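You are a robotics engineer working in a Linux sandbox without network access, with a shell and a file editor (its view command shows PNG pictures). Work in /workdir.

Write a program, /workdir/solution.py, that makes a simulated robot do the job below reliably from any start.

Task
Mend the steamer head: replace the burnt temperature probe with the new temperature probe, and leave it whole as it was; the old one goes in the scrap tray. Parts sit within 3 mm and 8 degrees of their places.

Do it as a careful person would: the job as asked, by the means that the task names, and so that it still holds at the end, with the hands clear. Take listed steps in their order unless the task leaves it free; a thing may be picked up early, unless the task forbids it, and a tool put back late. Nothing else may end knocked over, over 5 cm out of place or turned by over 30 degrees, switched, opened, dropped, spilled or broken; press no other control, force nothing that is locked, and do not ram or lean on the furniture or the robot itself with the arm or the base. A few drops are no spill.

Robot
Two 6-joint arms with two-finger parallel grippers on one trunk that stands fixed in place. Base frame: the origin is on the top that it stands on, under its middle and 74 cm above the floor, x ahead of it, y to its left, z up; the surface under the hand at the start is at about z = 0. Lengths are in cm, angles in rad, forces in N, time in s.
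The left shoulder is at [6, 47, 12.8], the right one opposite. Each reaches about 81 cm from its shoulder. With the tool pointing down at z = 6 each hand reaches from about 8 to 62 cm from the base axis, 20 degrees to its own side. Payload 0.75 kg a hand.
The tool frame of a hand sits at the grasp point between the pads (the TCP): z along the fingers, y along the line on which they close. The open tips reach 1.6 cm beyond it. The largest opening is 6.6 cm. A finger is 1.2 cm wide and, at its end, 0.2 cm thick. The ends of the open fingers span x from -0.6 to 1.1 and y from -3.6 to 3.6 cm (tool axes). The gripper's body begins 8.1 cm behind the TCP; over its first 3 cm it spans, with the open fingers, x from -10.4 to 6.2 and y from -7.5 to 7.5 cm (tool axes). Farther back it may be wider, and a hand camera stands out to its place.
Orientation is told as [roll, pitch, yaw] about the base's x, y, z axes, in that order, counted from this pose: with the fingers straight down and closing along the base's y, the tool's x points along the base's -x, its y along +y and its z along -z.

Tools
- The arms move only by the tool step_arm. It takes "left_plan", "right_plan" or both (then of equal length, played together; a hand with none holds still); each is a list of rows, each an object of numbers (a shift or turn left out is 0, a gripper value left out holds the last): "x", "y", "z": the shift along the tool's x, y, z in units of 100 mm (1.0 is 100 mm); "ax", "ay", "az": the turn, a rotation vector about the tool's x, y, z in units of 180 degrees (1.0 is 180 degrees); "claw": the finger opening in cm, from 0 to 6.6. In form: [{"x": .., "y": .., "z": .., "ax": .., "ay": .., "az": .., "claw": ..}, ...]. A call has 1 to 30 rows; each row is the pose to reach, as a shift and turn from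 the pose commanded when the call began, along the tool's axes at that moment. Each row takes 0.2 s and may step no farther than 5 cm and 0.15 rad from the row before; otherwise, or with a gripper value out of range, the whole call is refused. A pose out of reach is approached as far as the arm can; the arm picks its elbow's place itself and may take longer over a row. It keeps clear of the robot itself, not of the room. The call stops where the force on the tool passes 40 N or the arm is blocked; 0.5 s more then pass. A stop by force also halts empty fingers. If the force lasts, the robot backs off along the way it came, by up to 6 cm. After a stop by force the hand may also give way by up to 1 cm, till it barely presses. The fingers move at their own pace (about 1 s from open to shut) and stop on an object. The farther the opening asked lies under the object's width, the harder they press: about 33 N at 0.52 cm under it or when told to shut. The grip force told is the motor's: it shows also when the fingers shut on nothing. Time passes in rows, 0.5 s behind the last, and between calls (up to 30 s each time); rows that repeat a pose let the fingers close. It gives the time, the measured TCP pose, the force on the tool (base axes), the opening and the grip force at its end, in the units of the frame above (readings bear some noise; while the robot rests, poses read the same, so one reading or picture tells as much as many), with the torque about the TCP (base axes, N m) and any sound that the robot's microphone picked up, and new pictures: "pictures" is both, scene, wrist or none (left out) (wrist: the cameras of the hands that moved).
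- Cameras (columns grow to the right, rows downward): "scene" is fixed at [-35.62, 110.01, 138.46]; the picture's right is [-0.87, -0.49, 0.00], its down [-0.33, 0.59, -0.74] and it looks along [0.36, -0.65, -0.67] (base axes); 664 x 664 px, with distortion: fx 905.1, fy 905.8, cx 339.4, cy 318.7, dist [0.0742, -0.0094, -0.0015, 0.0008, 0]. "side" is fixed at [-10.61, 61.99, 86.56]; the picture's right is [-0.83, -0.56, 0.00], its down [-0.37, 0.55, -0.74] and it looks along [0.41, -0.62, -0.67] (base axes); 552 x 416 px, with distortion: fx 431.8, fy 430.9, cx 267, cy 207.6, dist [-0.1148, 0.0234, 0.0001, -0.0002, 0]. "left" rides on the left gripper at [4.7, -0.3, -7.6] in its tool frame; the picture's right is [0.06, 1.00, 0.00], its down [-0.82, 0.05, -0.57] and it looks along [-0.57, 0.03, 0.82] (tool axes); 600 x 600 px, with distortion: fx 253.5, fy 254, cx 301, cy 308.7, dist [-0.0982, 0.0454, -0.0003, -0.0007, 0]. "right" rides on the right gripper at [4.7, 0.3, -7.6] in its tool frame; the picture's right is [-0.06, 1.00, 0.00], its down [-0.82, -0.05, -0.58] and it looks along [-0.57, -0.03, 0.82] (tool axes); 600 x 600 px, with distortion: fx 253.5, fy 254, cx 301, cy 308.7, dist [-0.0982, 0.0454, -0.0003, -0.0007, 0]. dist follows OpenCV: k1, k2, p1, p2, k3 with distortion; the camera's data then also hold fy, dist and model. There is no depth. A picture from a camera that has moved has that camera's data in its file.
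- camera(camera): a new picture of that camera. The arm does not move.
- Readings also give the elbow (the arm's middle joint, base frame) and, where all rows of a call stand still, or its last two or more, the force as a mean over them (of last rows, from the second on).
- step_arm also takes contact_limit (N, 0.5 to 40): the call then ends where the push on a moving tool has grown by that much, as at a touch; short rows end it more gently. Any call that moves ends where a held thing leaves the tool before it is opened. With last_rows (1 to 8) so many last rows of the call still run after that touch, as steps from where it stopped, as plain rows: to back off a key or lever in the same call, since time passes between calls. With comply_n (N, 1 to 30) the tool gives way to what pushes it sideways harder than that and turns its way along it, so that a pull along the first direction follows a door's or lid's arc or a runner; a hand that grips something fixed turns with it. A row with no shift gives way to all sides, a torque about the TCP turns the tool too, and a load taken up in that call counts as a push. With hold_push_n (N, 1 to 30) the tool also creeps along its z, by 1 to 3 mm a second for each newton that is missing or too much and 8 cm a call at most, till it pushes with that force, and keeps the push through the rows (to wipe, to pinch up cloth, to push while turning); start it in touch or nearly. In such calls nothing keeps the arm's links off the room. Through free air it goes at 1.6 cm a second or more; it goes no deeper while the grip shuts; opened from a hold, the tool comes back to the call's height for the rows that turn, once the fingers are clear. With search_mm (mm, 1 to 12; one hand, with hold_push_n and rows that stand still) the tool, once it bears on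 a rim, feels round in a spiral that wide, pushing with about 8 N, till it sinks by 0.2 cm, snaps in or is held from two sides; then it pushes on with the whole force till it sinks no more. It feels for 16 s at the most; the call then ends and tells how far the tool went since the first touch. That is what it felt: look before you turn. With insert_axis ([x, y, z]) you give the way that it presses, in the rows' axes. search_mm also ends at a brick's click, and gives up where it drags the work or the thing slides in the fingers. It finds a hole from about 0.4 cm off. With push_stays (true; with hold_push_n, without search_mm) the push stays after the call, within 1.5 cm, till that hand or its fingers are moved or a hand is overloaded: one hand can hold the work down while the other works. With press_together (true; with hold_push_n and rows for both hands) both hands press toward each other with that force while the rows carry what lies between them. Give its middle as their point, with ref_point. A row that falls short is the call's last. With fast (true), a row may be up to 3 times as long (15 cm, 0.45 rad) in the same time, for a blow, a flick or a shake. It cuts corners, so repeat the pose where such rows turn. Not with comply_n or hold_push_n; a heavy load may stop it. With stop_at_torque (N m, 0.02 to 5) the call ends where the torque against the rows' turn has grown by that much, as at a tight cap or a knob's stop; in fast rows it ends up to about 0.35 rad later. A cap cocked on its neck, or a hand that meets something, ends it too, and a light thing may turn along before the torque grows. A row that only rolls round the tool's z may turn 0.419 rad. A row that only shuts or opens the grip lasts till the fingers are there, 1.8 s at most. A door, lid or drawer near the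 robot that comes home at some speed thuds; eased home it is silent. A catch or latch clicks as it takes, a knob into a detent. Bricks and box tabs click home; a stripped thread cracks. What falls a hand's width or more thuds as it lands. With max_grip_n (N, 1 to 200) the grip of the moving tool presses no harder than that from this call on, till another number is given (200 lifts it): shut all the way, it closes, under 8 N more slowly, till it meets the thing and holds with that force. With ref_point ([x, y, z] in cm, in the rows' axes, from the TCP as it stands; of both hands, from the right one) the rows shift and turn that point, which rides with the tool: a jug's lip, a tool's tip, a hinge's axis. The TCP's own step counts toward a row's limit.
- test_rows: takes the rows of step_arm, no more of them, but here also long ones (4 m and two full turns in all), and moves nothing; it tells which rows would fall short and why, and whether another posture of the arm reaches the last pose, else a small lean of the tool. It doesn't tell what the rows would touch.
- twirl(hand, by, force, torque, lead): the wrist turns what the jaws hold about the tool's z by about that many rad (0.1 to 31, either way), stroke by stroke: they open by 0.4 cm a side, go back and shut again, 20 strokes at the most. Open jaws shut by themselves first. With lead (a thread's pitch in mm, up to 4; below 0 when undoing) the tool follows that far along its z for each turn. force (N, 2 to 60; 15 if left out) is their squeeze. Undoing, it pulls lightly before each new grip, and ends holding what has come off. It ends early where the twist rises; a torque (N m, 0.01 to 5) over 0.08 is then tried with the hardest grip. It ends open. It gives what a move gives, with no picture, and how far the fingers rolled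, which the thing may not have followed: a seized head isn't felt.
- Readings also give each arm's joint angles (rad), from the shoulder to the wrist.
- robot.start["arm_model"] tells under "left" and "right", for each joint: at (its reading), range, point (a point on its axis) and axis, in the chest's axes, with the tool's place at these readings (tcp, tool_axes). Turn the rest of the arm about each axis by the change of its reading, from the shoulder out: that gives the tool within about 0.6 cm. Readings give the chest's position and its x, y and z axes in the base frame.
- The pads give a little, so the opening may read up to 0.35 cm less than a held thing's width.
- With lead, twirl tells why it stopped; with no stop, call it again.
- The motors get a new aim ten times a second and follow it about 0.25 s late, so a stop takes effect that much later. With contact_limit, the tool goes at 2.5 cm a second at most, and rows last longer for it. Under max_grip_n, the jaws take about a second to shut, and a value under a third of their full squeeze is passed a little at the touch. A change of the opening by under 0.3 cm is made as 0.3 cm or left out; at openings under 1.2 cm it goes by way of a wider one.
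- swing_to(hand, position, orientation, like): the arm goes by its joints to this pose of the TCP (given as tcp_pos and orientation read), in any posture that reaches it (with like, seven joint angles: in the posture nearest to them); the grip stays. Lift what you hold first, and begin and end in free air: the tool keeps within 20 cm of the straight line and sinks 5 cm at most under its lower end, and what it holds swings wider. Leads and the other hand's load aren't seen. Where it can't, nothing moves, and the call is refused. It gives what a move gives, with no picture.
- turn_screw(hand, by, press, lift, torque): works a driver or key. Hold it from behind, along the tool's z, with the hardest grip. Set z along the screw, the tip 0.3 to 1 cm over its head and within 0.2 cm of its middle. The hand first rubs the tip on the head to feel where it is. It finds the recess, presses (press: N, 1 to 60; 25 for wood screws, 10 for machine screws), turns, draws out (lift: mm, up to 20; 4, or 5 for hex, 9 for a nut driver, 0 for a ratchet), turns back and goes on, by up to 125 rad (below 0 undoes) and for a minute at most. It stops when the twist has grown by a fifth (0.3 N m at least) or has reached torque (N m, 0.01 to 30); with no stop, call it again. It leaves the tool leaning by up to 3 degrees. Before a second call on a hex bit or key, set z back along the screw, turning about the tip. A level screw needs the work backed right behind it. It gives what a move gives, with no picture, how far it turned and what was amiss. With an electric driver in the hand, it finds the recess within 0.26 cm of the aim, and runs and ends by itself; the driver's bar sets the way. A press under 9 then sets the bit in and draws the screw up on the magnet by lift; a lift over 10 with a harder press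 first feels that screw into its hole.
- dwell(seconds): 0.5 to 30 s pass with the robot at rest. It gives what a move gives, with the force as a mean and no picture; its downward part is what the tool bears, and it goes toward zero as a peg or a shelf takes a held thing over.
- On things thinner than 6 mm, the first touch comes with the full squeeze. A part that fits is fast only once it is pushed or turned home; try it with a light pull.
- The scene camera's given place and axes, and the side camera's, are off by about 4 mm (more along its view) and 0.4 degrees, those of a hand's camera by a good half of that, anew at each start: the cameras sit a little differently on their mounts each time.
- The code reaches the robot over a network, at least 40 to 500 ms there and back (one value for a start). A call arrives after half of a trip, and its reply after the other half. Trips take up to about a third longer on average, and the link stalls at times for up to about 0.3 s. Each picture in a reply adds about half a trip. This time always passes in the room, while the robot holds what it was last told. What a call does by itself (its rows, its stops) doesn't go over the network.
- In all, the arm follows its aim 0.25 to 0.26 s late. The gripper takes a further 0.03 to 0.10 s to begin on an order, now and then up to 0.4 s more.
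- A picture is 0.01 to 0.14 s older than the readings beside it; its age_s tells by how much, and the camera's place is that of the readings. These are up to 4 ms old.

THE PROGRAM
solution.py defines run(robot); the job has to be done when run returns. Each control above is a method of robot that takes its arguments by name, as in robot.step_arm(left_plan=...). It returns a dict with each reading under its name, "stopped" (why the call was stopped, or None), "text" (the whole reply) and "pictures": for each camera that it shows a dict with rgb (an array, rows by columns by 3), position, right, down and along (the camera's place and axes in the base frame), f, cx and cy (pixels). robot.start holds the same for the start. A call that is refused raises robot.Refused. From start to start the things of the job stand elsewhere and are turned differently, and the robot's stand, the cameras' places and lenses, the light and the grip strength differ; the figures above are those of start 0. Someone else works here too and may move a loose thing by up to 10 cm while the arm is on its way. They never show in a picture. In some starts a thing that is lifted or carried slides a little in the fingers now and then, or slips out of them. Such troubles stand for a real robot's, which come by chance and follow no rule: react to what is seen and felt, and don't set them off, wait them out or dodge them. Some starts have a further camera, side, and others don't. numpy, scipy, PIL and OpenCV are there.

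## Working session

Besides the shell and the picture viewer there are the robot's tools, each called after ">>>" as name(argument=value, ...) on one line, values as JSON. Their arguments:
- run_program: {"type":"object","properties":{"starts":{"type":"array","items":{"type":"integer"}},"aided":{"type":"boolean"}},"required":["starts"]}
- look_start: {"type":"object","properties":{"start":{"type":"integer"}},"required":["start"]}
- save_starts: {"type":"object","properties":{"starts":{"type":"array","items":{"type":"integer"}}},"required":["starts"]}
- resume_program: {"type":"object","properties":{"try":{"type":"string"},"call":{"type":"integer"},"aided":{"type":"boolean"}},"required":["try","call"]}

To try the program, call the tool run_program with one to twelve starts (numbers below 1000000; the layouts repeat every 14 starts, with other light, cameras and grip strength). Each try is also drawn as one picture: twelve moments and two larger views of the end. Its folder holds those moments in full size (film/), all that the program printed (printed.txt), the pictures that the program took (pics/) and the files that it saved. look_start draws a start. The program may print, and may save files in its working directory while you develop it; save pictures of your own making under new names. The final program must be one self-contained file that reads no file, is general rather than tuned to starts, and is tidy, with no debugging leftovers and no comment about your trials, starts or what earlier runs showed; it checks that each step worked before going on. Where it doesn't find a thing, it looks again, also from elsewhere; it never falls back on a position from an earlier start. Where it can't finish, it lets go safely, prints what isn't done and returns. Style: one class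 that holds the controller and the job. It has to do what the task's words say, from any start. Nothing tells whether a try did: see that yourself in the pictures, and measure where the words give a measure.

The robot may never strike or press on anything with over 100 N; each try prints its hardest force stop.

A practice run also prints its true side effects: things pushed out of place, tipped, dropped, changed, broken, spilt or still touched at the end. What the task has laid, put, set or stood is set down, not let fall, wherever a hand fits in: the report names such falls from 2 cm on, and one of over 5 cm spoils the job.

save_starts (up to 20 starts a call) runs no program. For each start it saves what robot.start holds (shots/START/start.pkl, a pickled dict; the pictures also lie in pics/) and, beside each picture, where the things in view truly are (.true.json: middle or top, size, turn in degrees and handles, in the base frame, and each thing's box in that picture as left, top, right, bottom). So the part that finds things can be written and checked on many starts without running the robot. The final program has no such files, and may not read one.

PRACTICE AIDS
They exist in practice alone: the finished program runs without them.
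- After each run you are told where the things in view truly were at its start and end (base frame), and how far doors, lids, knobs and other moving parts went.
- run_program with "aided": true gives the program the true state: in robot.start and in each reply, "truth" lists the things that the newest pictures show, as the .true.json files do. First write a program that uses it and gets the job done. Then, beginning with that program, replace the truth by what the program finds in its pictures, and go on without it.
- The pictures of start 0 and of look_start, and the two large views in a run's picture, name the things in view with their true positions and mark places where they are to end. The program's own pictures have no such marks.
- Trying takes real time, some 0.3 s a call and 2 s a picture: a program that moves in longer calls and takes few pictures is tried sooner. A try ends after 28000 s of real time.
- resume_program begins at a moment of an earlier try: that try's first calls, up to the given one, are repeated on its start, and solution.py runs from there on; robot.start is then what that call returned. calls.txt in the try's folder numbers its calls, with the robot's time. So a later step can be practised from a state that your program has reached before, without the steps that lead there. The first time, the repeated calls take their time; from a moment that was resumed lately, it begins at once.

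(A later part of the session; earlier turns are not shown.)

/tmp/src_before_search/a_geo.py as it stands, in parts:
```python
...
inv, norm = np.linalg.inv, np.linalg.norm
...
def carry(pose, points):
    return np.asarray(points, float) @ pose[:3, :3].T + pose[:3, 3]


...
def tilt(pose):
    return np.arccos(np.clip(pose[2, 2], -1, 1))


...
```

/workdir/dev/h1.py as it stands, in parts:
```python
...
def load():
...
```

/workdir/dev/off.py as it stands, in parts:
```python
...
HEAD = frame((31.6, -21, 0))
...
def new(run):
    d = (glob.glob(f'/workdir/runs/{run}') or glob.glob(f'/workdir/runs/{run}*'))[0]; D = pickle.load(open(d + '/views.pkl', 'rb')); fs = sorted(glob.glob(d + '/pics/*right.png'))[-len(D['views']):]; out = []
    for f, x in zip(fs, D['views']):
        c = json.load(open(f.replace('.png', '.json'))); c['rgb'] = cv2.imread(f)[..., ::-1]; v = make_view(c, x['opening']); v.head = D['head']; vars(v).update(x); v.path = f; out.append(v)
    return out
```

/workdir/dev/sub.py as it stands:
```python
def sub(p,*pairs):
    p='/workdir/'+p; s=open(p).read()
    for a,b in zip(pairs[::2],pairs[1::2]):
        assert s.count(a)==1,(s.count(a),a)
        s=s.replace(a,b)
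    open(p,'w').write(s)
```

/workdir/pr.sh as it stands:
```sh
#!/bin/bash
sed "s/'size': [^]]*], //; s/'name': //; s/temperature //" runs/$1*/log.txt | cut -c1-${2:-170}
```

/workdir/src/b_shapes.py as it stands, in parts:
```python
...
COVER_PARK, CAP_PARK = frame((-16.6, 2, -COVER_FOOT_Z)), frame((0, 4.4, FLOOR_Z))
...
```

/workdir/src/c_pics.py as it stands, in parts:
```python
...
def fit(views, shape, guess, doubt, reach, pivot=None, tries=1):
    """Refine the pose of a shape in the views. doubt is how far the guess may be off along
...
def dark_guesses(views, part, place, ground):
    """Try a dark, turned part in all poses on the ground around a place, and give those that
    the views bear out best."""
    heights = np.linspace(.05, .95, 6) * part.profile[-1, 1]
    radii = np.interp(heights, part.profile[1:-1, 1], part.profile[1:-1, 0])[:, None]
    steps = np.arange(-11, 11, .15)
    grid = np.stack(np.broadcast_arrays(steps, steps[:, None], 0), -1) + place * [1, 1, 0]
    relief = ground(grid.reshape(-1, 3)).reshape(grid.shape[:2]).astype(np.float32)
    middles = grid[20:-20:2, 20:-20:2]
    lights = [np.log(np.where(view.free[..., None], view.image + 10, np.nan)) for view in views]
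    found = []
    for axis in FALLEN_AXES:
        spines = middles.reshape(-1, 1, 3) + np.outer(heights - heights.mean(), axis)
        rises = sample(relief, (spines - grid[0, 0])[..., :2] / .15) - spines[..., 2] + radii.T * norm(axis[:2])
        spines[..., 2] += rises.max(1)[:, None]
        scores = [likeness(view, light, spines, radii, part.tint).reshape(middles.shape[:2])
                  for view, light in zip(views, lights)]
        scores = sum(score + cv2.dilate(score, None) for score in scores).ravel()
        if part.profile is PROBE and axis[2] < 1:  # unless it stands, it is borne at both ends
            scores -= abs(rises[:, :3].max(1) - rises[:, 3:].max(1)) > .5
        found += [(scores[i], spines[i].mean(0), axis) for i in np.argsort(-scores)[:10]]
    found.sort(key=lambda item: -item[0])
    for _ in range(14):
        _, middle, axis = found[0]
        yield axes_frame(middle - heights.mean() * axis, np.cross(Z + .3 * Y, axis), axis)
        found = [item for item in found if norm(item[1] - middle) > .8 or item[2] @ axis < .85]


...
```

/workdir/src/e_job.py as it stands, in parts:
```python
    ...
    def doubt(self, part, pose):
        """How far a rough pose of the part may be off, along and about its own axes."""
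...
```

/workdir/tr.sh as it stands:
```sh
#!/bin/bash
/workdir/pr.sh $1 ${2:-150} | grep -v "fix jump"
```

```bash
cd /workdir && cat pr.sh; ./tr.sh 020_start40 190 | sed -n '/put in the new/,$p' | sed 's/temperature //; s/  */ /g' | head -50
```

```text
#!/bin/bash
sed "s/'size': [^]]*], //; s/'name': //; s/temperature //" runs/$1*/log.txt | cut -c1-${2:-170}
128 ==== put in the new probe t 260.3
135 confirm new probe ok [0.67, 0.64] [26.5 8.57 2.07] tilt 0 yaw -89 | true@135 [26.8, 8.5, 2.4] 0 -172.0
144 taken new probe 1.05 slant 0.30 yaw 1.61 [26.47 8.54 2.17] tilt 0 yaw -87 | true@144 [26.8, 8.5, 2.4] 1 -172.0
149 DROP new probe [26.92 4.86 8.01] tilt 1 yaw
151 MISHAP a part slipped out of the fingers
158 confirm new probe NO [0.09, 0.26] [27.34 2.89 2.35] tilt 0 yaw -89 | true@158 [29.2, 5.3, 0.6] 90 -76.0
164 confirm new probe ok [0.71, 0.77] [29. 5.45 0.09] tilt 91 yaw -76 | true@164 [29.2, 5.3, 0.6] 90 -76.0
170 confirm head cover ok [0.85, 0.92] [ 15.08 -18.8 2.26] tilt 0 yaw -90 | true@170 [15.1, -18.6, 2.2] 0 -90.0
181 taken new probe 1.05 slant 0.32 yaw 0.23 [29.07 5.48 0.13] tilt 91 yaw 14 | true@181 [29.2, 5.3, 0.6] 90 -73.0
197 lowered to -0.42
204 confirm new probe ok [0.68, 0.75] [ 15.5 -13.18 2.93] tilt 91 yaw -158 | true@204 [15.7, -13.2, 3.4] 90 -89.0
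215 taken new probe 1.05 slant 0.93 yaw 0.01 [ 15.53 -13.25 3.1 ] tilt 91 yaw 1 | true@215 [15.7, -13.1, 3.4] 90 -89.0
222 hold 1.29 change [-1.29 0.01 -0.01] [ -0.1 -21.1 0.2] [ 31.77 -20.95 5.92] tilt 21 yaw -217 | true@222 [31.7, -20.9, 7.2] 2 -70.0
227 hold 0.93 change [ 0.33 -0. 0.87] [ 0. 11.4 -0.3] [ 31.26 -20.72 6.52] tilt 11 yaw -216 | true@227 [31.9, -21.2, 7.9] 22 -71.0
231 hold 1.57 change [ 1.27 -0.08 0.92] [ 0.6 22.5 0.1] [ 31.23 -20.72 6.78] tilt 22 yaw -216 | true@231 [32.2, -21.4, 8.2] 11 -70.0
235 hold 0.39 change [ 0.18 -0.1 0.33] [ 0.5 -0. -0.3] [ 31.34 -20.82 6.62] tilt 0 yaw -216 | true@235 [32.1, -21.2, 8.6] 12 -71.0
241 lowered to -0.21
247 lowered to -0.81
254 confirm new probe NO [0.23, 0.29] [ 31.6 -21. 3.8] tilt 0 yaw -216 | true@254 [32.5, -20.5, 4.0] 89 45.0
258 confirm new probe NO [0.31, 0.29] [ 31.6 -21. 3.8] tilt 0 yaw -90 | true@258 [32.5, -20.5, 4.0] 89 45.0
262 confirm new probe ok [0.64, 0.73] [ 32.42 -20.42 3.91] tilt 90 yaw -132 | true@262 [32.5, -20.5, 4.0] 89 45.0
268 confirm head cover ok [0.85, 0.92] [ 15.02 -18.96 2.22] tilt 0 yaw -90 | true@268 [15.1, -18.7, 2.2] 0 -90.0
275 taken new probe 1.03 slant 0.26 yaw 2.40 [ 32.41 -20.43 3.92] tilt 90 yaw 48 | true@275 [32.5, -20.4, 4.0] 90 47.0
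287 lowered to -0.10
294 confirm new probe ok [0.68, 0.79] [ 15.2 -12.9 3.13] tilt 93 yaw -166 | true@294 [15.5, -12.6, 3.4] 90 91.0
305 taken new probe 1.05 slant 0.95 yaw -0.00 [ 15.26 -12.98 3.16] tilt 92 yaw 1 | true@305 [15.5, -12.6, 3.4] 90 91.0
313 hold 0.41 change [-0.38 -0.05 0.17] [ 0.3 -0.6 0.3] [ 31.78 -21.08 6.34] tilt 1 yaw -216 | true@313 [31.7, -21.0, 6.9] 3 -22.0
320 lowered to 0.26
321 lowered to 1.37
328 confirm new probe NO [0.2, 0.25] [ 31.6 -21. 3.8] tilt 0 yaw -216 | true@328 [35.3, -21.9, 1.9] 90 146.0
332 confirm new probe NO [0.19, 0.22] [ 31.6 -21. 3.8] tilt 0 yaw -90 | true@332 [35.3, -21.9, 1.9] 90 146.0
338 confirm new probe ok [0.55, 0.67] [ 35.23 -21.97 1.84] tilt 90 yaw -34 | true@338 [35.3, -21.9, 1.9] 90 146.0
344 confirm head cover ok [0.86, 0.93] [ 14.98 -18.99 2.22] tilt 0 yaw -90 | true@344 [15.0, -18.8, 2.2] 0 -90.0
355 taken new probe 1.05 slant 0.26 yaw 0.97 [ 35.25 -21.98 1.84] tilt 90 yaw -33 | true@355 [35.2, -21.8, 1.9] 90 -33.0
367 lowered to 0.57
374 confirm new probe ok [0.7, 0.73] [ 16.83 -12.86 3.02] tilt 92 yaw 17 | true@374 [16.9, -12.7, 3.4] 90 -90.0
386 taken new probe 1.05 slant 0.94 yaw -0.03 [ 16.87 -12.83 3.16] tilt 92 yaw -1 | true@386 [16.9, -12.7, 3.4] 90 -91.0
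393 hold 0.83 change [0.72 0.04 0.4 ] [-0.2 11.4 -0. ] [ 31.15 -20.48 6.82] tilt 12 yaw -216 | true@393 [31.5, -20.8, 7.1] 2 -67.0
397 hold 0.11 change [ 0.03 -0.04 -0.1 ] [ 0.2 -0.1 -0.2] [ 31.59 -21.02 6.87] tilt 0 yaw -216 | true@397 [31.9, -21.2, 7.1] 10 -67.0
402 lowered to 0.60
406 hold 0.06 change [ 0.03 0.01 -0.05] [-0.1 0.1 -0.1] [ 31.7 -21.05 6.71] tilt 0 yaw -216 | true@406 [32.0, -21.3, 6.9] 9 -68.0
411 lowered to 0.64
415 hold 0.45 change [-0.19 0.01 0.41] [-0. -0. 0.1] [ 31.43 -20.72 6.19] tilt 0 yaw -216 | true@415 [31.7, -21.0, 6.8] 10 -68.0
420 lowered to 0.20
421 lowered to 1.31
428 confirm new probe NO [0.18, 0.25] [ 31.6 -21. 3.8] tilt 0 yaw -216 | true@428 [27.1, -21.5, 1.9] 90 12.0
432 confirm new probe NO [0.23, 0.25] [ 31.6 -21. 3.8] tilt 0 yaw -90 | true@432 [27.1, -21.5, 1.9] 90 12.0
438 confirm new probe ok [0.42, 0.75] [ 27.09 -21.42 1.88] tilt 92 yaw -169 | true@438 [27.1, -21.5, 1.9] 90 12.0
444 confirm head cover ok [0.85, 0.93] [ 14.95 -18.95 2.23] tilt 0 yaw -90 | true@444 [15.0, -18.8, 2.2] 0 -90.0
452 MISHAP the new probe was not gripped
```

```bash
cd /workdir && cat dev/off.py dev/k1.py dev/r7.py dev/r12.py dev/k8.py dev/v1.py; ls runs | tail -30
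```

```text
import sys, pickle, glob, json, os
exec(''.join(open(f).read() for f in sorted(glob.glob('/workdir/src/[abc]_*.py'))))
from vis import show
np.set_printoptions(precision=2, suppress=True, linewidth=200)
def rpy(p, o): return frame(p, o[2]*Z) @ frame(turn=o[1]*Y) @ frame(turn=o[0]*X) @ frame(turn=np.pi*Y)
def old(run):
    log = pickle.load(open(f'/workdir/runs/{run}/log.pkl', 'rb')); fs = sorted(glob.glob(f'/workdir/runs/{run}/pics/*right.png'))
    L = [(t, r) for t, r, _ in log if 'right' in r.get('pictures', {})]; out = []
    for f, (t, r) in zip(fs[-len(L):], L):
        v = make_view(r['pictures']['right'], r['right_opening']); v.tag = t; v.path = f; v.truth = r.get('truth'); v.tool = rpy(r['right_tcp_pos'], r['right_orientation']); out.append(v)
    return out
def draw(v, shape, pose, k=3, half=65, g=.6, centre=None, mask=False):
    e = shape((inv(pose) @ v.camera)[:3, 3]); uv = project(v, e[:, 0], pose); seen = sample(v.free, uv[None])[0] > 250
    c = np.round(np.median(uv, 0)) if centre is None else np.array(centre); im = v.image.clip(0, 255).copy()
    if mask: im[v.free == 0, 2] = 120
    im = cv2.getRectSubPix(im.astype(np.uint8), (2*half, 2*half), (c[0]-.5, c[1]-.5)); im = cv2.resize(im, None, fx=k, fy=k, interpolation=cv2.INTER_CUBIC); im = (255*(im/255.)**g).astype(np.uint8)
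    for u, s in zip(uv, seen):
        if abs(u).max() < 3000: cv2.circle(im, tuple(int(a) for a in ((u - c + half + .5)*k - .5)*16), 16, (0, 255, 0) if s else (255, 0, 255), -1, cv2.LINE_AA, 4)
    return im
HEAD = frame((31.6, -21, 0))
def fix(v, shape, reach=16, tries=25):
    r = fit([v], shape, HEAD, (.6,.035), reach, v.camera, tries); r = fit([v], shape, r.pose, (.6,.035), 3, v.camera); v.camera = HEAD @ inv(r.pose) @ v.camera; return r
def new(run):
    d = (glob.glob(f'/workdir/runs/{run}') or glob.glob(f'/workdir/runs/{run}*'))[0]; D = pickle.load(open(d + '/views.pkl', 'rb')); fs = sorted(glob.glob(d + '/pics/*right.png'))[-len(D['views']):]; out = []
    for f, x in zip(fs, D['views']):
        c = json.load(open(f.replace('.png', '.json'))); c['rgb'] = cv2.imread(f)[..., ::-1]; v = make_view(c, x['opening']); v.head = D['head']; vars(v).update(x); v.path = f; out.append(v)
    return out
import pickle, glob, numpy as np
exec(''.join(open(f).read() for f in sorted(glob.glob('/workdir/src/[a-z]_*.py'))))
np.set_printoptions(precision=2, suppress=True, linewidth=200)
class R: start = pickle.load(open('/workdir/shots/0/start.pkl','rb'))
s = ProbeSwap(R)
def jj(goal):
    b = s.bearing(goal[:3,3]); return s.joints_for(goal, np.array([b,.3,1.6,0,1,b-heading(goal)]))
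def elbow(j): return s.shoulder + 31.3*np.array([np.sin(j[1]+.196)*np.cos(j[0]), np.sin(j[1]+.196)*np.sin(j[0]), np.cos(j[1]+.196)])
if __name__ == '__main__':
  for run in ('012_start0','012_start4','011_start1'):
    D = pickle.load(open(f'/workdir/runs/{run}/views.pkl','rb'))
    J = np.array([jj(v['tcp']) for v in D['views']]); o = np.argsort(J[:,1])[:4]
    for i in o: print(run, carry(D['views'][i]['tcp'], TIPS), J[i], elbow(J[i]))
  for tips, yaw, lean in (((19.7,-41.7,10.7), 1.05, -.25), ((19.7,-41.7,10.7), -.35, -.25),((21.9,-41.8,17.1), -.35, -.25), ((22,-42,3), 1.57, 0), ((22,-42,8), 1.57, 0), ((22,-42,13), 1.57, 0), ((22,-42,19), 1.57, 0), ((22,-46,19), 1.57, 0),((15,-21,3),1.57,0)):
    j = jj(hand_pose(tips,yaw,lean)); print(tips,yaw,lean,j,elbow(j))
from k8 import *
import k1, time
from multiprocessing import Pool
s=k1.s
def job(i):
    c=C[i]; s.head=c.head; s.cover.pose=c.head@frame((-16.6,2,-COVER_FOOT_Z)); part={'burnt probe':s.old,'new probe':s.new,'contact cap':s.cap}[c.name]
    out='%s %-5s %3d'%(c.run,c.name[:5],c.t['tilt']); V=[c.views[0],c.views[-1]]; t=time.time()
    G=list(k1.dark_guesses(V,part,c.around,s.ground)); mid=(0,.2,2) if part is s.cap else (0,0,2.35); t1=time.time()-t
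    F=[fit(V,part.edges,g,s.doubt(part,g),9,tries=8) for g in G]
    for k,f in enumerate(F): f.k=k; f.err=norm(carry(f.pose,mid)-c.true)
    T=[f for f in F if f.err<1.3]; W=[f for f in F if f.err>2]; key=lambda f:f.share*f.hits
    def fm(L):
        if not L: return ' '*17+'-'+' '*20
        f=max(L,key=key); return '#%2d %3.0f j %.2f sh %.2f %.2f e %4.1f t%3.0f'%(min(g.k for g in L if key(g)>.85*key(f)),key(f),f.share,*[s.refit(part,v,f.pose).share for v in V],f.err,np.degrees(tilt(f.pose)))
    return out+' | '+fm(T)+' X '+fm(W)+' %.0f %.0fs'%(t1,time.time()-t)
if __name__=='__main__':
    with Pool(2) as P:
        for l in sorted(P.map(job,[i for i,c in enumerate(C) if c.name in sys.argv[1]]),key=lambda l:l[3:8]): print(l)
from k8 import *
import k1
s=k1.s; ims=[]
D=[]
for run,n,p,a in (('020_start38',214,(33.5,-19,2.8),(33.3,-17)),('020_start42',95,(31.9,-16.3,3.5),(31.6,-17)),('020_start42',337,(31.7,-17.6,2.8),(31.6,-18))):
    V=new(run); print([v.n for v in V if abs(v.n-n)<8]); V=[v for v in V if v.n<=n+2][-2:]; q=carry(V[0].head@inv(HEAD),p); D.append(SimpleNamespace(run=run[-2:]+'b',name='contact cap',views=V,head=V[0].head,true=q,around=carry(V[0].head@inv(HEAD),(*a,0)),t=dict(tilt=90)))
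pickle.dump(D,open('/tmp/drops2.pkl','wb'))
for c in D:
    s.head=c.head; s.cover.pose=c.head@COVER_PARK; part=s.cap; V=c.views
    G=list(k1.dark_guesses(V,part,c.around,s.ground)); print([(round(float(norm(carry(g,part.middle)-c.true)),1),int(np.degrees(tilt(g)))) for g in G])
    f=s.spot(part,V,G,.1); print(f.share,carry(f.pose,part.middle)-c.true,f.pose[:3,:3].T)
    for v in V: ims+=[draw(v,part.edges,f.pose,k=1.6,half=90,centre=np.round(project(v,c.true)))]
show(ims,4)
from off import *
def cases():
    if os.path.exists('/tmp/drops.pkl'): return pickle.load(open('/tmp/drops.pkl','rb'))
    out=[]
    for d in sorted(glob.glob('/workdir/runs/01[68]*')):
        V=new(os.path.basename(d))
        for name in ('burnt probe','new probe','contact cap'):
            A=[v for v in V if getattr(v,'tag',None)==name]
            T=[t for v in A for t in v.truth or [] if t['name'].replace('temperature ','')==name]
            if A and T:
                for v in A: v.truth=None
                out.append(SimpleNamespace(run=d[-2:],name=name,views=A,t=T[-1],head=A[0].head,true=carry(A[0].head@inv(HEAD),T[-1]['centre']),around=getattr(A[0],'around',carry(A[0].head,(0,2,0)))))
    pickle.dump(out,open('/tmp/drops.pkl','wb')); return out
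C=cases()
if __name__=='__main__':
    ims=[]
    for name in ('burnt probe','new probe','contact cap'):
        for c in C:
            if c.name==name and int(c.run)>30:
                v=c.views[-1]; uv=project(v,c.true); im=draw(v,lambda e:VENTS[:1],frame((0,0,-99)),k=1,half=62,centre=np.round(uv).clip(0,600)); cv2.putText(im,c.run,(2,14),0,.45,(255,255,0)); ims.append(im)
    show(ims,8)
from off import *
run=sys.argv[1]; ns=list(map(int,sys.argv[2].split(','))); c=tuple(map(int,sys.argv[3].split(','))); half=int(sys.argv[4]); k=float(sys.argv[5])
V=new(run); ims=[]
S={'contact cap':cap_edges,'new probe':new_probe_edges,'burnt probe':burnt_probe_edges,'head cover':cover_edges}
for n in ns:
    v=max((v for v in V if v.n<=n),key=lambda v:v.n)
    im=draw(v,S[v.held] if v.held else (lambda e:VENTS[:1]),v.tcp@v.hold if v.held else frame((0,0,-99)),k=k,half=half,centre=c); cv2.putText(im,str(v.n),(2,14),0,.5,(255,255,0)); ims.append(im)
show(ims,min(len(ims),int(1000/(2*half*k))))
017_start28
017_start29
017_start30
017_start31
017_start32
017_start33
017_start34
017_start35
017_start36
017_start37
018_start38
018_start39
018_start40
018_start41
018_start42
018_start43
018_start44
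018_start45
019_start38
019_start39
019_start40
019_start41
019_start42
019_start43
020_start38
020_start39
020_start40
020_start41
020_start42
020_start44
```

```bash
cd /workdir/dev && cat vis.py; python3 v1.py 020_start40 222,227,313,393 305,290 80 3
```

```text
import numpy as np, cv2, json, pickle, glob, os
from scipy.spatial.transform import Rotation as Ro
np.set_printoptions(precision=3, suppress=True, linewidth=200)
R0 = np.diag([-1., 1., -1.])
def load(path):
    c = json.load(open(path.replace('.png', '.json')))
    c['rgb'] = cv2.imread(path)[..., ::-1].copy()
    A = np.array([c['right'], c['down'], c['along']]).T
    U, _, V = np.linalg.svd(A); c['R'] = U @ V; c['p'] = np.array(c['position'], float); c['path'] = path
    return c
def proj(c, P, R=None, p=None):
    R = c['R'] if R is None else R; p = c['p'] if p is None else p
    q = (np.asarray(P, float) - p) @ R
    z = np.maximum(q[..., 2], 1e-3); x = q[..., 0] / z; y = q[..., 1] / z
    k1, k2, p1, p2, k3 = c['dist']; r = x * x + y * y; g = 1 + r * (k1 + r * (k2 + r * k3))
    return np.stack([c['f'] * (x * g + 2 * p1 * x * y + p2 * (r + 2 * x * x)) + c['cx'], c['fy'] * (y * g + p1 * (r + 2 * y * y) + 2 * p2 * x * y) + c['cy']], -1)
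def ray(c, uv, R=None):
    R = c['R'] if R is None else R
    K = np.array([[c['f'], 0, c['cx']], [0, c['fy'], c['cy']], [0, 0, 1]])
    n = cv2.undistortPointsIter(np.array(uv, float).reshape(-1, 1, 2), K, np.array(c['dist'], float), None, None, (3, 50, 1e-9)).reshape(-1, 2)
    return np.c_[n, np.ones(len(n))] @ R.T
def ortho(c, z, x0, x1, y0, y1, s=30, grid=True):
    # columns: y grows to the right; rows: x grows downward
    Y, X = np.meshgrid(np.arange(y0, y1, 1 / s), np.arange(x0, x1, 1 / s))
    uv = proj(c, np.stack([X, Y, np.full_like(X, z)], -1)).astype(np.float32)
    im = cv2.remap(c['rgb'], uv[..., 0], uv[..., 1], cv2.INTER_CUBIC)
    im = (255 * (im / 255.) ** .7).astype(np.uint8)
    if grid:
        for x in range(int(np.ceil(x0)), int(x1) + 1):
            for y in range(int(np.ceil(y0)), int(y1) + 1):
                cv2.circle(im, (int((y - y0) * s), int((x - x0) * s)), 2 if x % 5 == 0 and y % 5 == 0 else 0, (0, 255, 0), -1)
            if x % 2 == 0: cv2.putText(im, str(x), (0, int((x - x0) * s) + 4), 0, .4, (0, 255, 255))
        for y in range(int(np.ceil(y0)), int(y1) + 1):
            if y % 2 == 0: cv2.putText(im, str(y), (int((y - y0) * s) - 10, 10), 0, .4, (0, 255, 255))
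    return im
def show(ims, cols=2, path='/tmp/m.png'):
    h = max(i.shape[0] for i in ims); w = max(i.shape[1] for i in ims)
    W = np.zeros((h * ((len(ims) + cols - 1) // cols), w * cols, 3), np.uint8)
    for k, i in enumerate(ims):
        if i.ndim == 2: i = np.dstack([i] * 3)
        W[h * (k // cols):h * (k // cols) + i.shape[0], w * (k % cols):w * (k % cols) + i.shape[1]] = i
    cv2.imwrite(path, W[..., ::-1])

GRAY, RED, BRASS = (1/3, 1/3, 1/3), (1., -1., 0.), (.3, .7, -1.)
def hull(circles, z, gap=.35):
    """points and outward normals round the convex hull of circles (x, y, r), given counter-clockwise"""
    C = np.array(circles, float); n = len(C); P, N = [], []
    if n == 1:
        a = np.linspace(0, 2*np.pi, max(12, int(2*np.pi*C[0,2]/gap)), endpoint=False); N = np.c_[np.cos(a), np.sin(a)]; P = C[0,:2] + C[0,2]*N
        return np.c_[P, np.full(len(P), z)], np.c_[N, np.zeros(len(P))]
    d = np.roll(C, -1, 0) - C; L = np.hypot(d[:,0], d[:,1])
    ang = np.arctan2(d[:,1], d[:,0]) - np.arccos(np.clip(-d[:,2]/L, -1, 1))
    for i in range(n):
        span = (ang[i] - ang[i-1]) % (2*np.pi); k = int(span*C[i,2]/gap + .5)
        for a in ang[i-1] + span*(np.arange(k)+.5)/max(k,1):
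            v = np.array([np.cos(a), np.sin(a)]); P.append(C[i,:2] + C[i,2]*v); N.append(v)
        v = np.array([np.cos(ang[i]), np.sin(ang[i])]); j = (i+1) % n
        a, b = C[i,:2] + C[i,2]*v, C[j,:2] + C[j,2]*v; k = int(np.linalg.norm(b-a)/gap + .5)
        for t in (np.arange(k)+.5)/max(k,1): P.append(a + t*(b-a)); N.append(v)
    P, N = np.array(P), np.array(N)
    return np.c_[P, np.full(len(P), z)], np.c_[N, np.zeros(len(P))]
ANG = np.linspace(0, 2*np.pi, 720, endpoint=False); DIRS = np.c_[np.cos(ANG), np.sin(ANG)]
def hull_sdf(circles, Q):
    C = np.array(circles, float); n = len(C)
    rel = Q[:, None, :2] - C[None, :, :2]
    dirs = rel / np.linalg.norm(rel, axis=2, keepdims=True)
    if n > 1:
        d = np.roll(C, -1, 0) - C; L = np.hypot(d[:,0], d[:,1])
        ang = np.arctan2(d[:,1], d[:,0]) - np.arccos(np.clip(-d[:,2]/L, -1, 1))
        dirs = np.concatenate([dirs, np.broadcast_to(np.c_[np.cos(ang), np.sin(ang)], dirs.shape)], 1)
    return ((dirs * Q[:, None, :2]).sum(2) - (dirs @ C[:, :2].T + C[:, 2]).max(2)).max(1)
def box(x0, x1, y0, y1, r=0.): return [(x1-r, y0+r, r), (x1-r, y1-r, r), (x0+r, y1-r, r), (x0+r, y0+r, r)]
def dee(w, y0, r, y1, rn): return [(w-r, y0+r, r), (0, y1-rn, rn), (-w+r, y0+r, r)]
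def edges(c, uv, nrm, chan, reach, least=4.):
    """offset along nrm of the strongest fall of the channel"""
    if 'img' not in c: c['img'] = cv2.GaussianBlur(c['rgb'].astype(np.float32), (0, 0), .7)
    t = np.arange(-reach-1, reach+1.01, .5); tan = nrm[:, ::-1] * [1, -1]; prof = 0
    for s in (-1.5, 0, 1.5):
        g = (uv[:, None] + s*tan[:, None] + t[None, :, None]*nrm[:, None]).astype(np.float32)
        prof = prof + cv2.remap(c['img'], g[..., 0], g[..., 1], cv2.INTER_LINEAR, borderMode=cv2.BORDER_REPLICATE)/3
    v = (prof * np.asarray(chan, float).reshape(-1, 1, 3)).sum(2)
    G = (v[:, :-4] - v[:, 4:]); tt = t[2:-2]
    k = np.argmax(G * np.exp(-.5*(tt/reach)**2), 1); i = np.arange(len(uv))
    k = np.clip(k, 1, len(tt)-2)
    k = np.clip(k + np.argmax(np.stack([G[i, k-1], G[i, k], G[i, k+1]]), 0) - 1, 1, len(tt)-2)
    a, b, e = G[i, k-1], G[i, k], G[i, k+1]
    ok = (b >= a) & (b >= e) & (b > least)
    off = tt[k] + .5*np.clip(.5*(a-e)/np.minimum(a-2*b+e, -1e-6), -1, 1)
    return off, ok, b
def solve(f, v, scale, iters=4):
    """f gives (robust residuals, plain residuals)"""
    v = np.array(v, float)
    for _ in range(iters):
        a, b = f(v); r = np.r_[a, b]; w = np.r_[1/(1+(a/scale)**2), np.ones(len(b))]
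        J = np.stack([(np.concatenate(f(v + 1e-5*e)) - r)/1e-5 for e in np.eye(len(v))], 1)
        H = J.T @ (J*w[:, None]); v = v - np.linalg.solve(H, J.T @ (w*r))
    return v, H
JI = [0, 1, 3, 4, 5, 6]
def fk(am, q, chest):
    """joint points, axes, tcp, R in the base frame; q has 6 entries"""
    R = np.eye(3); t = np.array(chest, float); pts, axs = [], []
    for j, qi in zip(JI, q):
        a = np.array(am['axis'][j]); a = a/np.linalg.norm(a); p = np.array(am['point'][j])
        pts.append(R @ p + t); axs.append(R @ a)
        Q = Ro.from_rotvec(a*(qi - am['at'][j])).as_matrix(); t = t + R @ (p - Q @ p); R = R @ Q
    U, _, V = np.linalg.svd(np.array(am['tool_axes']).T)
    return np.array(pts), np.array(axs), R @ am['tcp'] + t, R @ U @ V
def jac(pts, axs, p): return np.r_[np.cross(axs, p - pts).T, axs.T]
def ik(am, q, chest, p, R):
    q = np.array(q, float)
    for _ in range(8):
        pts, axs, t, Q = fk(am, q, chest); q += np.linalg.solve(jac(pts, axs, t), np.r_[p - t, Ro.from_matrix(R @ Q.T).as_rotvec()])
    return q
```

View /tmp/m.png

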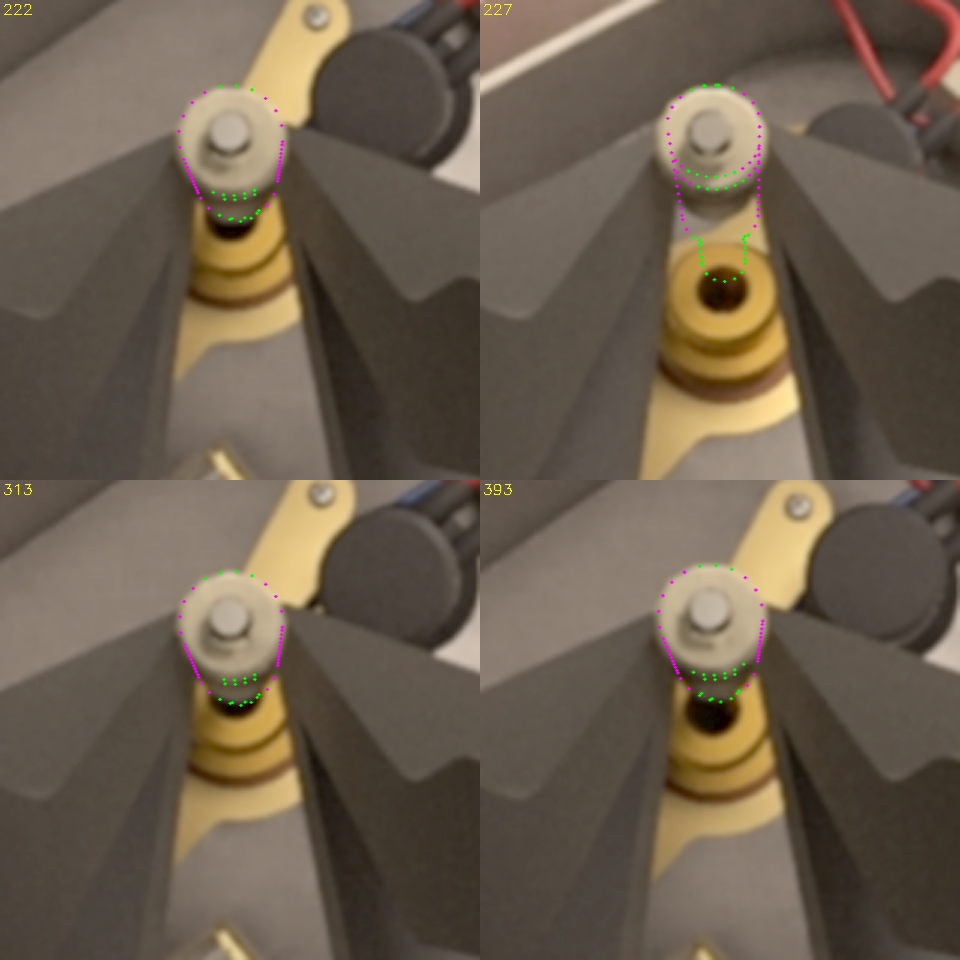

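```bash
cd /workdir && for r in 020_start42 020_start38; do echo == $r; ./tr.sh $r 170 | grep -i "cap\|MISHAP\|DROP" | sed 's/temperature //; s/confirm //; s/contact //; s/  */ /g' | head -34; done
```

```text
== 020_start42
todo ['remove_cap', 'fit_new_probe', 'refit_cap']
 36 ==== pull off the cap t 57.9
 42 cap ok [0.78, 0.76] [ 31.6 -20.82 4.58] tilt 0 yaw -90 | true@42 [31.6, -20.8, 4.6] 0 -90.0
 48 taken cap 2.0 slant 0.01 yaw 1.55 [ 31.61 -20.79 4.57] tilt 0 yaw -90 | true@48 [31.6, -20.8, 4.6] 0 -90.0
 52 DROP cap [ 31.63 -18.42 9.06] tilt 0 
 54 MISHAP a part slipped out of the fingers
 61 cap NO [0.14, 0.16] [ 31.71 -18.13 3.3 ] tilt 0 yaw -89 | true@61 [31.6, -21.0, 4.8] 6 -89.0
 67 cap ok [0.72, 0.7] [ 31.6 -20.97 4.81] tilt 6 yaw -90 | true@67 [31.6, -21.0, 4.8] 6 -89.0
 74 taken cap 2.0 slant 0.11 yaw 1.56 [ 31.6 -20.96 4.81] tilt 6 yaw -90 | true@74 [31.6, -21.0, 4.8] 6 -89.0
 91 cap NO [0.19, 0.19] [ 31.6 -17.66 3.78] tilt 22 yaw -90 | true@91 [31.9, -16.3, 3.5] 9 -89.0
191 cap ok [0.63, 0.66] [ 31.87 -16.32 3.5 ] tilt 10 yaw -90 | true@191 [31.9, -16.3, 3.5] 9 -89.0
247 DROP new probe [ 33.57 -18.2 8.58] tilt 0 
249 MISHAP a part slipped out of the fingers
301 ==== press on the cap t 731.8
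307 cap ok [0.63, 0.7] [ 31.87 -16.31 3.5 ] tilt 11 yaw -90 | true@307 [31.9, -16.3, 3.5] 9 -89.0
314 taken cap 2.0 slant 0.19 yaw 1.57 [ 31.87 -16.34 3.52] tilt 11 yaw -89 | true@314 [31.8, -16.3, 3.5] 9 -90.0
318 DROP cap [ 31.6 -17.88 8.93] tilt 0 
320 MISHAP a part slipped out of the fingers
327 cap NO [0.2, 0.24] [ 31.6 -17.85 3.3 ] tilt 0 yaw -89 | true@327 [31.7, -17.6, 2.8] 98 132.0
333 cap NO [0.21, 0.23] [ 31.6 -20.8 4.6] tilt 0 yaw -90 | true@333 [31.7, -17.6, 2.8] 98 132.0
435 cap NO [0.25, 0.31] [ 18.6 -29.11 1.56] tilt 58 yaw -9 | true@435 [31.7, -17.6, 2.8] 98 132.0
441 cap NO [0.16, 0.21] [ 27.28 -18.7 5.45] tilt 96 yaw -269 | true@441 [31.7, -17.6, 2.8] 98 132.0
447 cap NO [0.27, 0.34] [ 35.07 -41.07 0.4 ] tilt 117 yaw -79 | true@447 [31.7, -17.6, 2.8] 98 132.0
453 cap NO [0.19, 0.26] [37.84 0.56 -0.25] tilt 101 yaw 34 | true@450 [31.7, -17.6, 2.8] 98 132.0
459 cap NO [0.21, 0.27] [ 38.57 -24.44 2.01] tilt 96 yaw -138 | true@459 [31.7, -17.6, 2.8] 98 132.0
459 MISHAP the cap was not found
467 cap NO [0.19, 0.25] [ 31.6 -17.85 3.3 ] tilt 0 yaw -89 | true@467 [31.7, -17.6, 2.8] 98 132.0
473 cap NO [0.2, 0.24] [ 31.6 -20.8 4.6] tilt 0 yaw -90 | true@473 [31.7, -17.6, 2.8] 98 132.0
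483 cap ok [0.68, 0.64] [ 31.71 -17.56 2.66] tilt 98 yaw -231 | true@483 [31.7, -17.6, 2.8] 98 132.0
491 taken cap 2.0 slant 0.42 yaw 1.55 [ 31.69 -17.57 2.72] tilt 98 yaw -229 | true@491 [31.7, -17.6, 2.8] 98 129.0
509 cap NO [0.24, 0.22] [ 31.6 -17.66 3.78] tilt 22 yaw -90 | true@509 [31.8, -18.0, 3.7] 62 -99.0
517 cap ok [0.6, 0.58] [ 31.78 -18. 3.66] tilt 61 yaw -99 | true@517 [31.8, -18.0, 3.7] 62 -99.0
527 taken cap 2.0 slant 0.82 yaw 1.39 [ 31.78 -17.99 3.69] tilt 61 yaw -99 | true@527 [31.9, -18.0, 3.8] 61 -101.0
545 cap NO [0.21, 0.2] [ 31.6 -17.66 3.78] tilt 22 yaw -90 | true@545 [32.1, -17.6, 3.3] 0 -95.0
== 020_start38
todo ['remove_cap', 'refit_cap']
 35 ==== pull off the cap t 60.8
 41 cap ok [0.75, 0.73] [ 31.61 -20.81 4.57] tilt 0 yaw -90 | true@41 [31.6, -20.8, 4.6] 0 -90.0
 46 taken cap 2.01 slant 0.00 yaw 1.55 [ 31.61 -20.79 4.56] tilt 0 yaw -90 | true@46 [31.6, -20.8, 4.6] 0 -90.0
 50 DROP cap [ 31.51 -19.5 8.96] tilt 0 
 52 MISHAP a part slipped out of the fingers
 59 cap NO [0.1, 0.14] [ 31.54 -19.39 4.6 ] tilt 0 yaw -89 | true@59 [31.6, -21.0, 4.8] 6 -87.0
 63 cap ok [0.69, 0.67] [ 31.59 -20.96 4.8 ] tilt 6 yaw -87 | true@63 [31.6, -21.0, 4.8] 6 -87.0
 68 taken cap 2.01 slant 0.10 yaw 1.60 [ 31.58 -20.95 4.79] tilt 6 yaw -87 | true@68 [31.6, -21.0, 4.8] 6 -87.0
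 84 cap ok [0.68, 0.53] [ 31.89 -17.32 3.78] tilt 22 yaw -92 | true@84 [31.9, -17.3, 3.8] 23 -91.0
166 ==== press on the cap t 318.2
172 cap ok [0.66, 0.53] [ 31.88 -17.35 3.79] tilt 22 yaw -92 | true@172 [31.9, -17.3, 3.8] 23 -91.0
177 taken cap 2.01 slant 0.38 yaw 1.54 [ 31.87 -17.38 3.79] tilt 22 yaw -92 | true@177 [31.9, -17.3, 3.8] 23 -91.0
181 DROP cap [ 31.73 -17.85 8.87] tilt 0 
183 MISHAP a part slipped out of the fingers
190 cap NO [0.16, 0.2] [ 31.76 -17.8 3.3 ] tilt 0 yaw -89 | true@190 [33.4, -18.4, 2.8] 98 111.0
198 cap ok [0.65, 0.59] [ 33.42 -18.43 2.68] tilt 96 yaw -253 | true@198 [33.4, -18.4, 2.8] 98 111.0
203 MISHAP the cap was not gripped
210 cap NO [0.21, 0.18] [ 33.34 -18.36 2.69] tilt 96 yaw -255 | true@210 [33.5, -19.0, 2.8] 98 52.0
310 cap NO [0.18, 0.28] [ 37.11 -39.39 2.24] tilt 12 yaw -142 | true@310 [33.5, -19.0, 2.8] 98 52.0
316 cap NO [0.29, 0.26] [49.48 -2.03 2.24] tilt 64 yaw -119 | true@315 [33.5, -19.0, 2.8] 98 52.0
321 cap NO [0.21, 0.15] [ 28.12 -15.9 6.68] tilt 67 yaw -40 | true@321 [33.5, -19.0, 2.8] 98 52.0
326 cap NO [0.21, 0.24] [ 32.18 -17.83 2.32] tilt 93 yaw -82 | true@326 [33.5, -19.0, 2.8] 98 52.0
326 MISHAP the cap was not found
333 cap NO [0.22, 0.21] [ 33.34 -18.36 2.69] tilt 96 yaw -255 | true@333 [33.5, -19.0, 2.8] 98 52.0
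433 cap NO [0.18, 0.24] [ 37. -39.45 2.35] tilt 12 yaw -142 | true@430 [33.5, -19.0, 2.8] 98 52.0
439 cap NO [0.32, 0.18] [49.6 -2.04 2.21] tilt 64 yaw -120 | true@438 [33.5, -19.0, 2.8] 98 52.0
439 MISHAP the cap was not found
447 cap NO [0.21, 0.19] [ 33.34 -18.36 2.69] tilt 96 yaw -255 | true@447 [33.5, -19.0, 2.8] 98 52.0
547 cap NO [0.23, 0.25] [ 37.1 -39.34 2.26] tilt 12 yaw -142 | true@544 [33.5, -19.0, 2.8] 98 52.0
553 cap NO [0.34, 0.22] [49.57 -2.07 2.22] tilt 63 yaw -120 | true@552 [33.5, -19.0, 2.8] 98 52.0
558 cap NO [0.23, 0.12] [ 27.59 -15.27 6.1 ] tilt 71 yaw -109 | true@558 [33.5, -19.0, 2.8] 98 52.0
558 MISHAP the cap was not found
566 cap NO [0.2, 0.19] [ 33.34 -18.36 2.69] tilt 96 yaw -255 | true@566 [33.5, -19.0, 2.8] 98 52.0
```

```bash
cd /workdir && for d in runs/017* runs/014* runs/015*; do awk '/==== put in the new/{f=1} /==== press on the contact/{f=0} f&&/lowered/{printf "%s ", $4} END{print ""}' $d/log.txt; done | tr '\n' '|'; echo; grep -h "confirm contact cap ok" runs/017*/log.txt runs/019*/log.txt | awk '{print $6,$7}' | tr -d '[],' | awk '{m=($1+$2)/2; printf "%.2f\n", m}' | sort -n | tr '\n' ' '
```

```text
0.07 -0.04 ||0.09 -0.08 |0.09 -0.09 |-0.05 -0.08 |-0.02 -0.03 |0.00 -0.05 |-0.18 -0.03 |-0.19 -0.05 |-0.11 -0.08 |-0.08 -0.09 |0.03 -0.09 |-0.16 |-0.08 |-0.23 |-0.20 |-0.07 |-0.27 |-0.13 |-0.13 |-0.15 |-0.20 |0.02 -0.18 |0.07 -0.16 |-0.07 0.02 -0.17 |0.01 0.62 -0.03 0.04 |-0.03 0.00 -0.14 |-0.16 0.03 -0.26 |
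0.48 0.59 0.59 0.60 0.60 0.60 0.60 0.61 0.61 0.61 0.61 0.62 0.62 0.62 0.62 0.63 0.63 0.63 0.63 0.63 0.64 0.64 0.64 0.65 0.65 0.65 0.65 0.65 0.66 0.66 0.67 0.68 0.68 0.68 0.69 0.69 0.69 0.70 0.70 0.71 0.71 0.71 0.71 0.72 0.73 0.73 0.73 0.74 0.74 0.74 0.76 0.76 0.76 0.76 0.76 0.77 0.77 0.77 0.77 0.77 0.78 0.78 0.79 0.79 0.80 0.81 
```

```bash
cd /workdir/dev && cat > r13.py <<'EOF'
from k8 import *
import k1, time
from multiprocessing import Pool
s=k1.s
def more():
    if os.path.exists('/tmp/drops3.pkl'): return pickle.load(open('/tmp/drops3.pkl','rb'))
    D=[]
    for run,ns,p,a in (('020_start38',(210,214,333,337),(33.5,-19,2.8),(33.3,-18.4)),('020_start38',(190,194),(33.4,-18.4,2.8),(31.8,-17.8)),('020_start42',(91,95),(31.9,-16.3,3.5),(31.6,-17)),('020_start42',(327,333,337,473,477),(31.7,-17.6,2.8),(31.6,-18)),('020_start42',(509,513),(31.8,-18,3.7),(31.6,-17.5)),('020_start42',(545,549),(32.1,-17.6,3.3),(31.6,-17.5))):
        W=new(run)
        for n in ns:
            V=[v for v in W if v.n<=n][-2:]; q=carry(V[0].head@inv(HEAD),p)
            for v in V: v.truth=None
            D.append(SimpleNamespace(run=run[-2:]+'_%d'%V[-1].n,name='contact cap',views=V,head=V[0].head,true=q,around=carry(V[0].head@inv(HEAD),(*a,0)),t=dict(tilt=-1)))
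    pickle.dump(D,open('/tmp/drops3.pkl','wb')); return D
C=[c for c in C if c.name=='contact cap']+more()
def job(i):
    c=C[i]; s.head=c.head; s.cover.pose=c.head@COVER_PARK; part=s.cap
    out='%-7s %3d'%(c.run,c.t['tilt']); V=[c.views[0],c.views[-1]]; t=time.time()
    G=list(k1.dark_guesses(V,part,c.around,s.ground)); mid=(0,.2,2); t1=time.time()-t
    F=[fit(V,part.edges,g,s.doubt(part,g),9,tries=8) for g in G]
    for k,f in enumerate(F): f.k=k; f.err=norm(carry(f.pose,mid)-c.true)
    T=[f for f in F if f.err<.6]; W=[f for f in F if f.err>1]; key=lambda f:f.share*f.hits
    def fm(L):
        if not L: return ' '*17+'-'+' '*20
        f=max(L,key=key); return '%-14s %3.0f j %.2f e %4.1f t%3.0f'%([g.k for g in L if key(g)>.8*key(f)][:4],key(f),f.share,f.err,np.degrees(tilt(f.pose)))
    return out+' | '+fm(T)+' X '+fm(W)+' %.0f %.0fs'%(t1,time.time()-t)
if __name__=='__main__':
    with Pool(2) as P:
        for l in P.map(job,range(len(C))): print(l)
EOF
cd .. && sed -i 's/for _ in range(14):\n        _, middle/XX/' src/c_pics.py && python3 - <<'EOF'
import sys; sys.path.insert(0,'/workdir/dev')
from sub import sub
sub('src/c_pics.py', "    for _ in range(14):\n        _, middle, axis = found[0]", "    for _ in range(40):\n        _, middle, axis = found[0]")
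EOF
cd dev && time python3 r13.py
```

```text
21       98 | [1]             68 j 0.55 e  0.2 t 94 X [0, 10, 23, 33]  22 j 0.30 e  2.2 t 54 3 26s
22       58 | [4]            109 j 0.66 e  0.1 t 58 X [3]             32 j 0.38 e  1.0 t 27 3 26s
23        6 | [0, 35]        107 j 0.70 e  0.1 t  6 X [4, 16]         24 j 0.34 e  8.2 t 73 3 25s
24        6 | [0, 2, 7, 25]   88 j 0.66 e  0.1 t  7 X [11, 33]        24 j 0.33 e  8.1 t 75 2 21s
25        5 | [0, 5, 17]      89 j 0.63 e  0.2 t  1 X [6, 11, 38]     26 j 0.34 e  7.9 t 67 3 27s
26        6 | [0, 11, 20]    102 j 0.72 e  0.1 t  5 X [17, 23, 27, 30]  24 j 0.32 e  7.9 t 52 2 26s
38       98 | [0, 4]         101 j 0.71 e  0.4 t 96 X [22]            31 j 0.38 e  3.0 t  4 2 24s
39       98 | [4]             66 j 0.57 e  0.4 t 96 X [0, 5, 10]      41 j 0.41 e  1.0 t 87 2 24s
40       61 | [1, 2, 8, 16]   96 j 0.61 e  0.1 t 60 X [10, 24]        36 j 0.38 e  2.3 t 41 2 23s
41       61 | [0]            131 j 0.72 e  0.2 t 61 X [10, 11, 12, 16]  34 j 0.38 e  1.9 t 69 2 26s
42       50 | [0, 1]         111 j 0.67 e  0.2 t 49 X [2, 36]         35 j 0.40 e  1.0 t 26 2 25s
43       98 | [0, 7]         104 j 0.72 e  0.3 t 96 X [9, 16, 23, 33]  22 j 0.32 e  5.4 t 31 2 21s
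44       98 | [2, 33, 36]    106 j 0.72 e  0.3 t 96 X [11, 17, 21, 39]  28 j 0.35 e  3.7 t 23 2 22s
45       98 | [1, 3]          77 j 0.62 e  0.2 t 97 X [7, 11]         36 j 0.39 e  1.4 t 40 2 21s
38_210   -1 | [3]             64 j 0.53 e  0.1 t 98 X [2, 6, 12, 14]  15 j 0.24 e  4.6 t 81 2 20s
38_214   -1 | [3]             68 j 0.57 e  0.1 t 96 X [4, 5, 17, 19]  14 j 0.23 e  6.3 t 57 2 20s
38_333   -1 | [3, 14]         60 j 0.51 e  0.1 t 98 X [1, 2, 5, 9]    14 j 0.24 e  4.3 t 88 2 20s
38_337   -1 | [2]             64 j 0.56 e  0.1 t 97 X [0, 4, 12, 15]  14 j 0.24 e  4.3 t 83 2 19s
38_190   -1 | [1]             68 j 0.53 e  0.1 t 96 X [0, 6, 9, 15]   17 j 0.26 e  4.2 t 67 2 19s
38_194   -1 | [1]             67 j 0.53 e  0.1 t 96 X [2, 4]          19 j 0.27 e  1.0 t 59 2 21s
42_91    -1 |                  -                     X [2, 23, 32]     26 j 0.47 e  7.4 t 71 2 19s
42_95    -1 |                  -                     X [20]            26 j 0.38 e  5.2 t 89 2 19s
42_327   -1 |                  -                     X [8, 27, 33]     18 j 0.36 e  8.4 t 89 2 20s
42_333   -1 |                  -                     X [29]            46 j 0.42 e  2.1 t  8 2 21s
42_337   -1 |                  -                     X [1, 2, 4, 5]    22 j 0.29 e  4.2 t 57 2 21s
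42_473   -1 |                  -                     X [0, 3, 4, 5]    22 j 0.31 e  4.9 t 29 2 20s
42_477   -1 |                  -                     X [1, 4, 13]      13 j 0.24 e  2.6 t 27 2 19s
42_509   -1 |                  -                     X [6, 9, 10, 13]  21 j 0.28 e  7.5 t 53 2 20s
42_513   -1 |                  -                     X [0]             62 j 0.52 e  1.6 t 96 2 21s
42_545   -1 |                  -                     X [2, 7, 10, 11]  18 j 0.27 e  4.7 t 56 2 19s
42_549   -1 | [28]            19 j 0.29 e  0.4 t 66 X [6, 9, 14, 21]  23 j 0.33 e  1.3 t 31 2 21s
real	6m22.605s
user	11m40.460s
sys	0m3.785s
```

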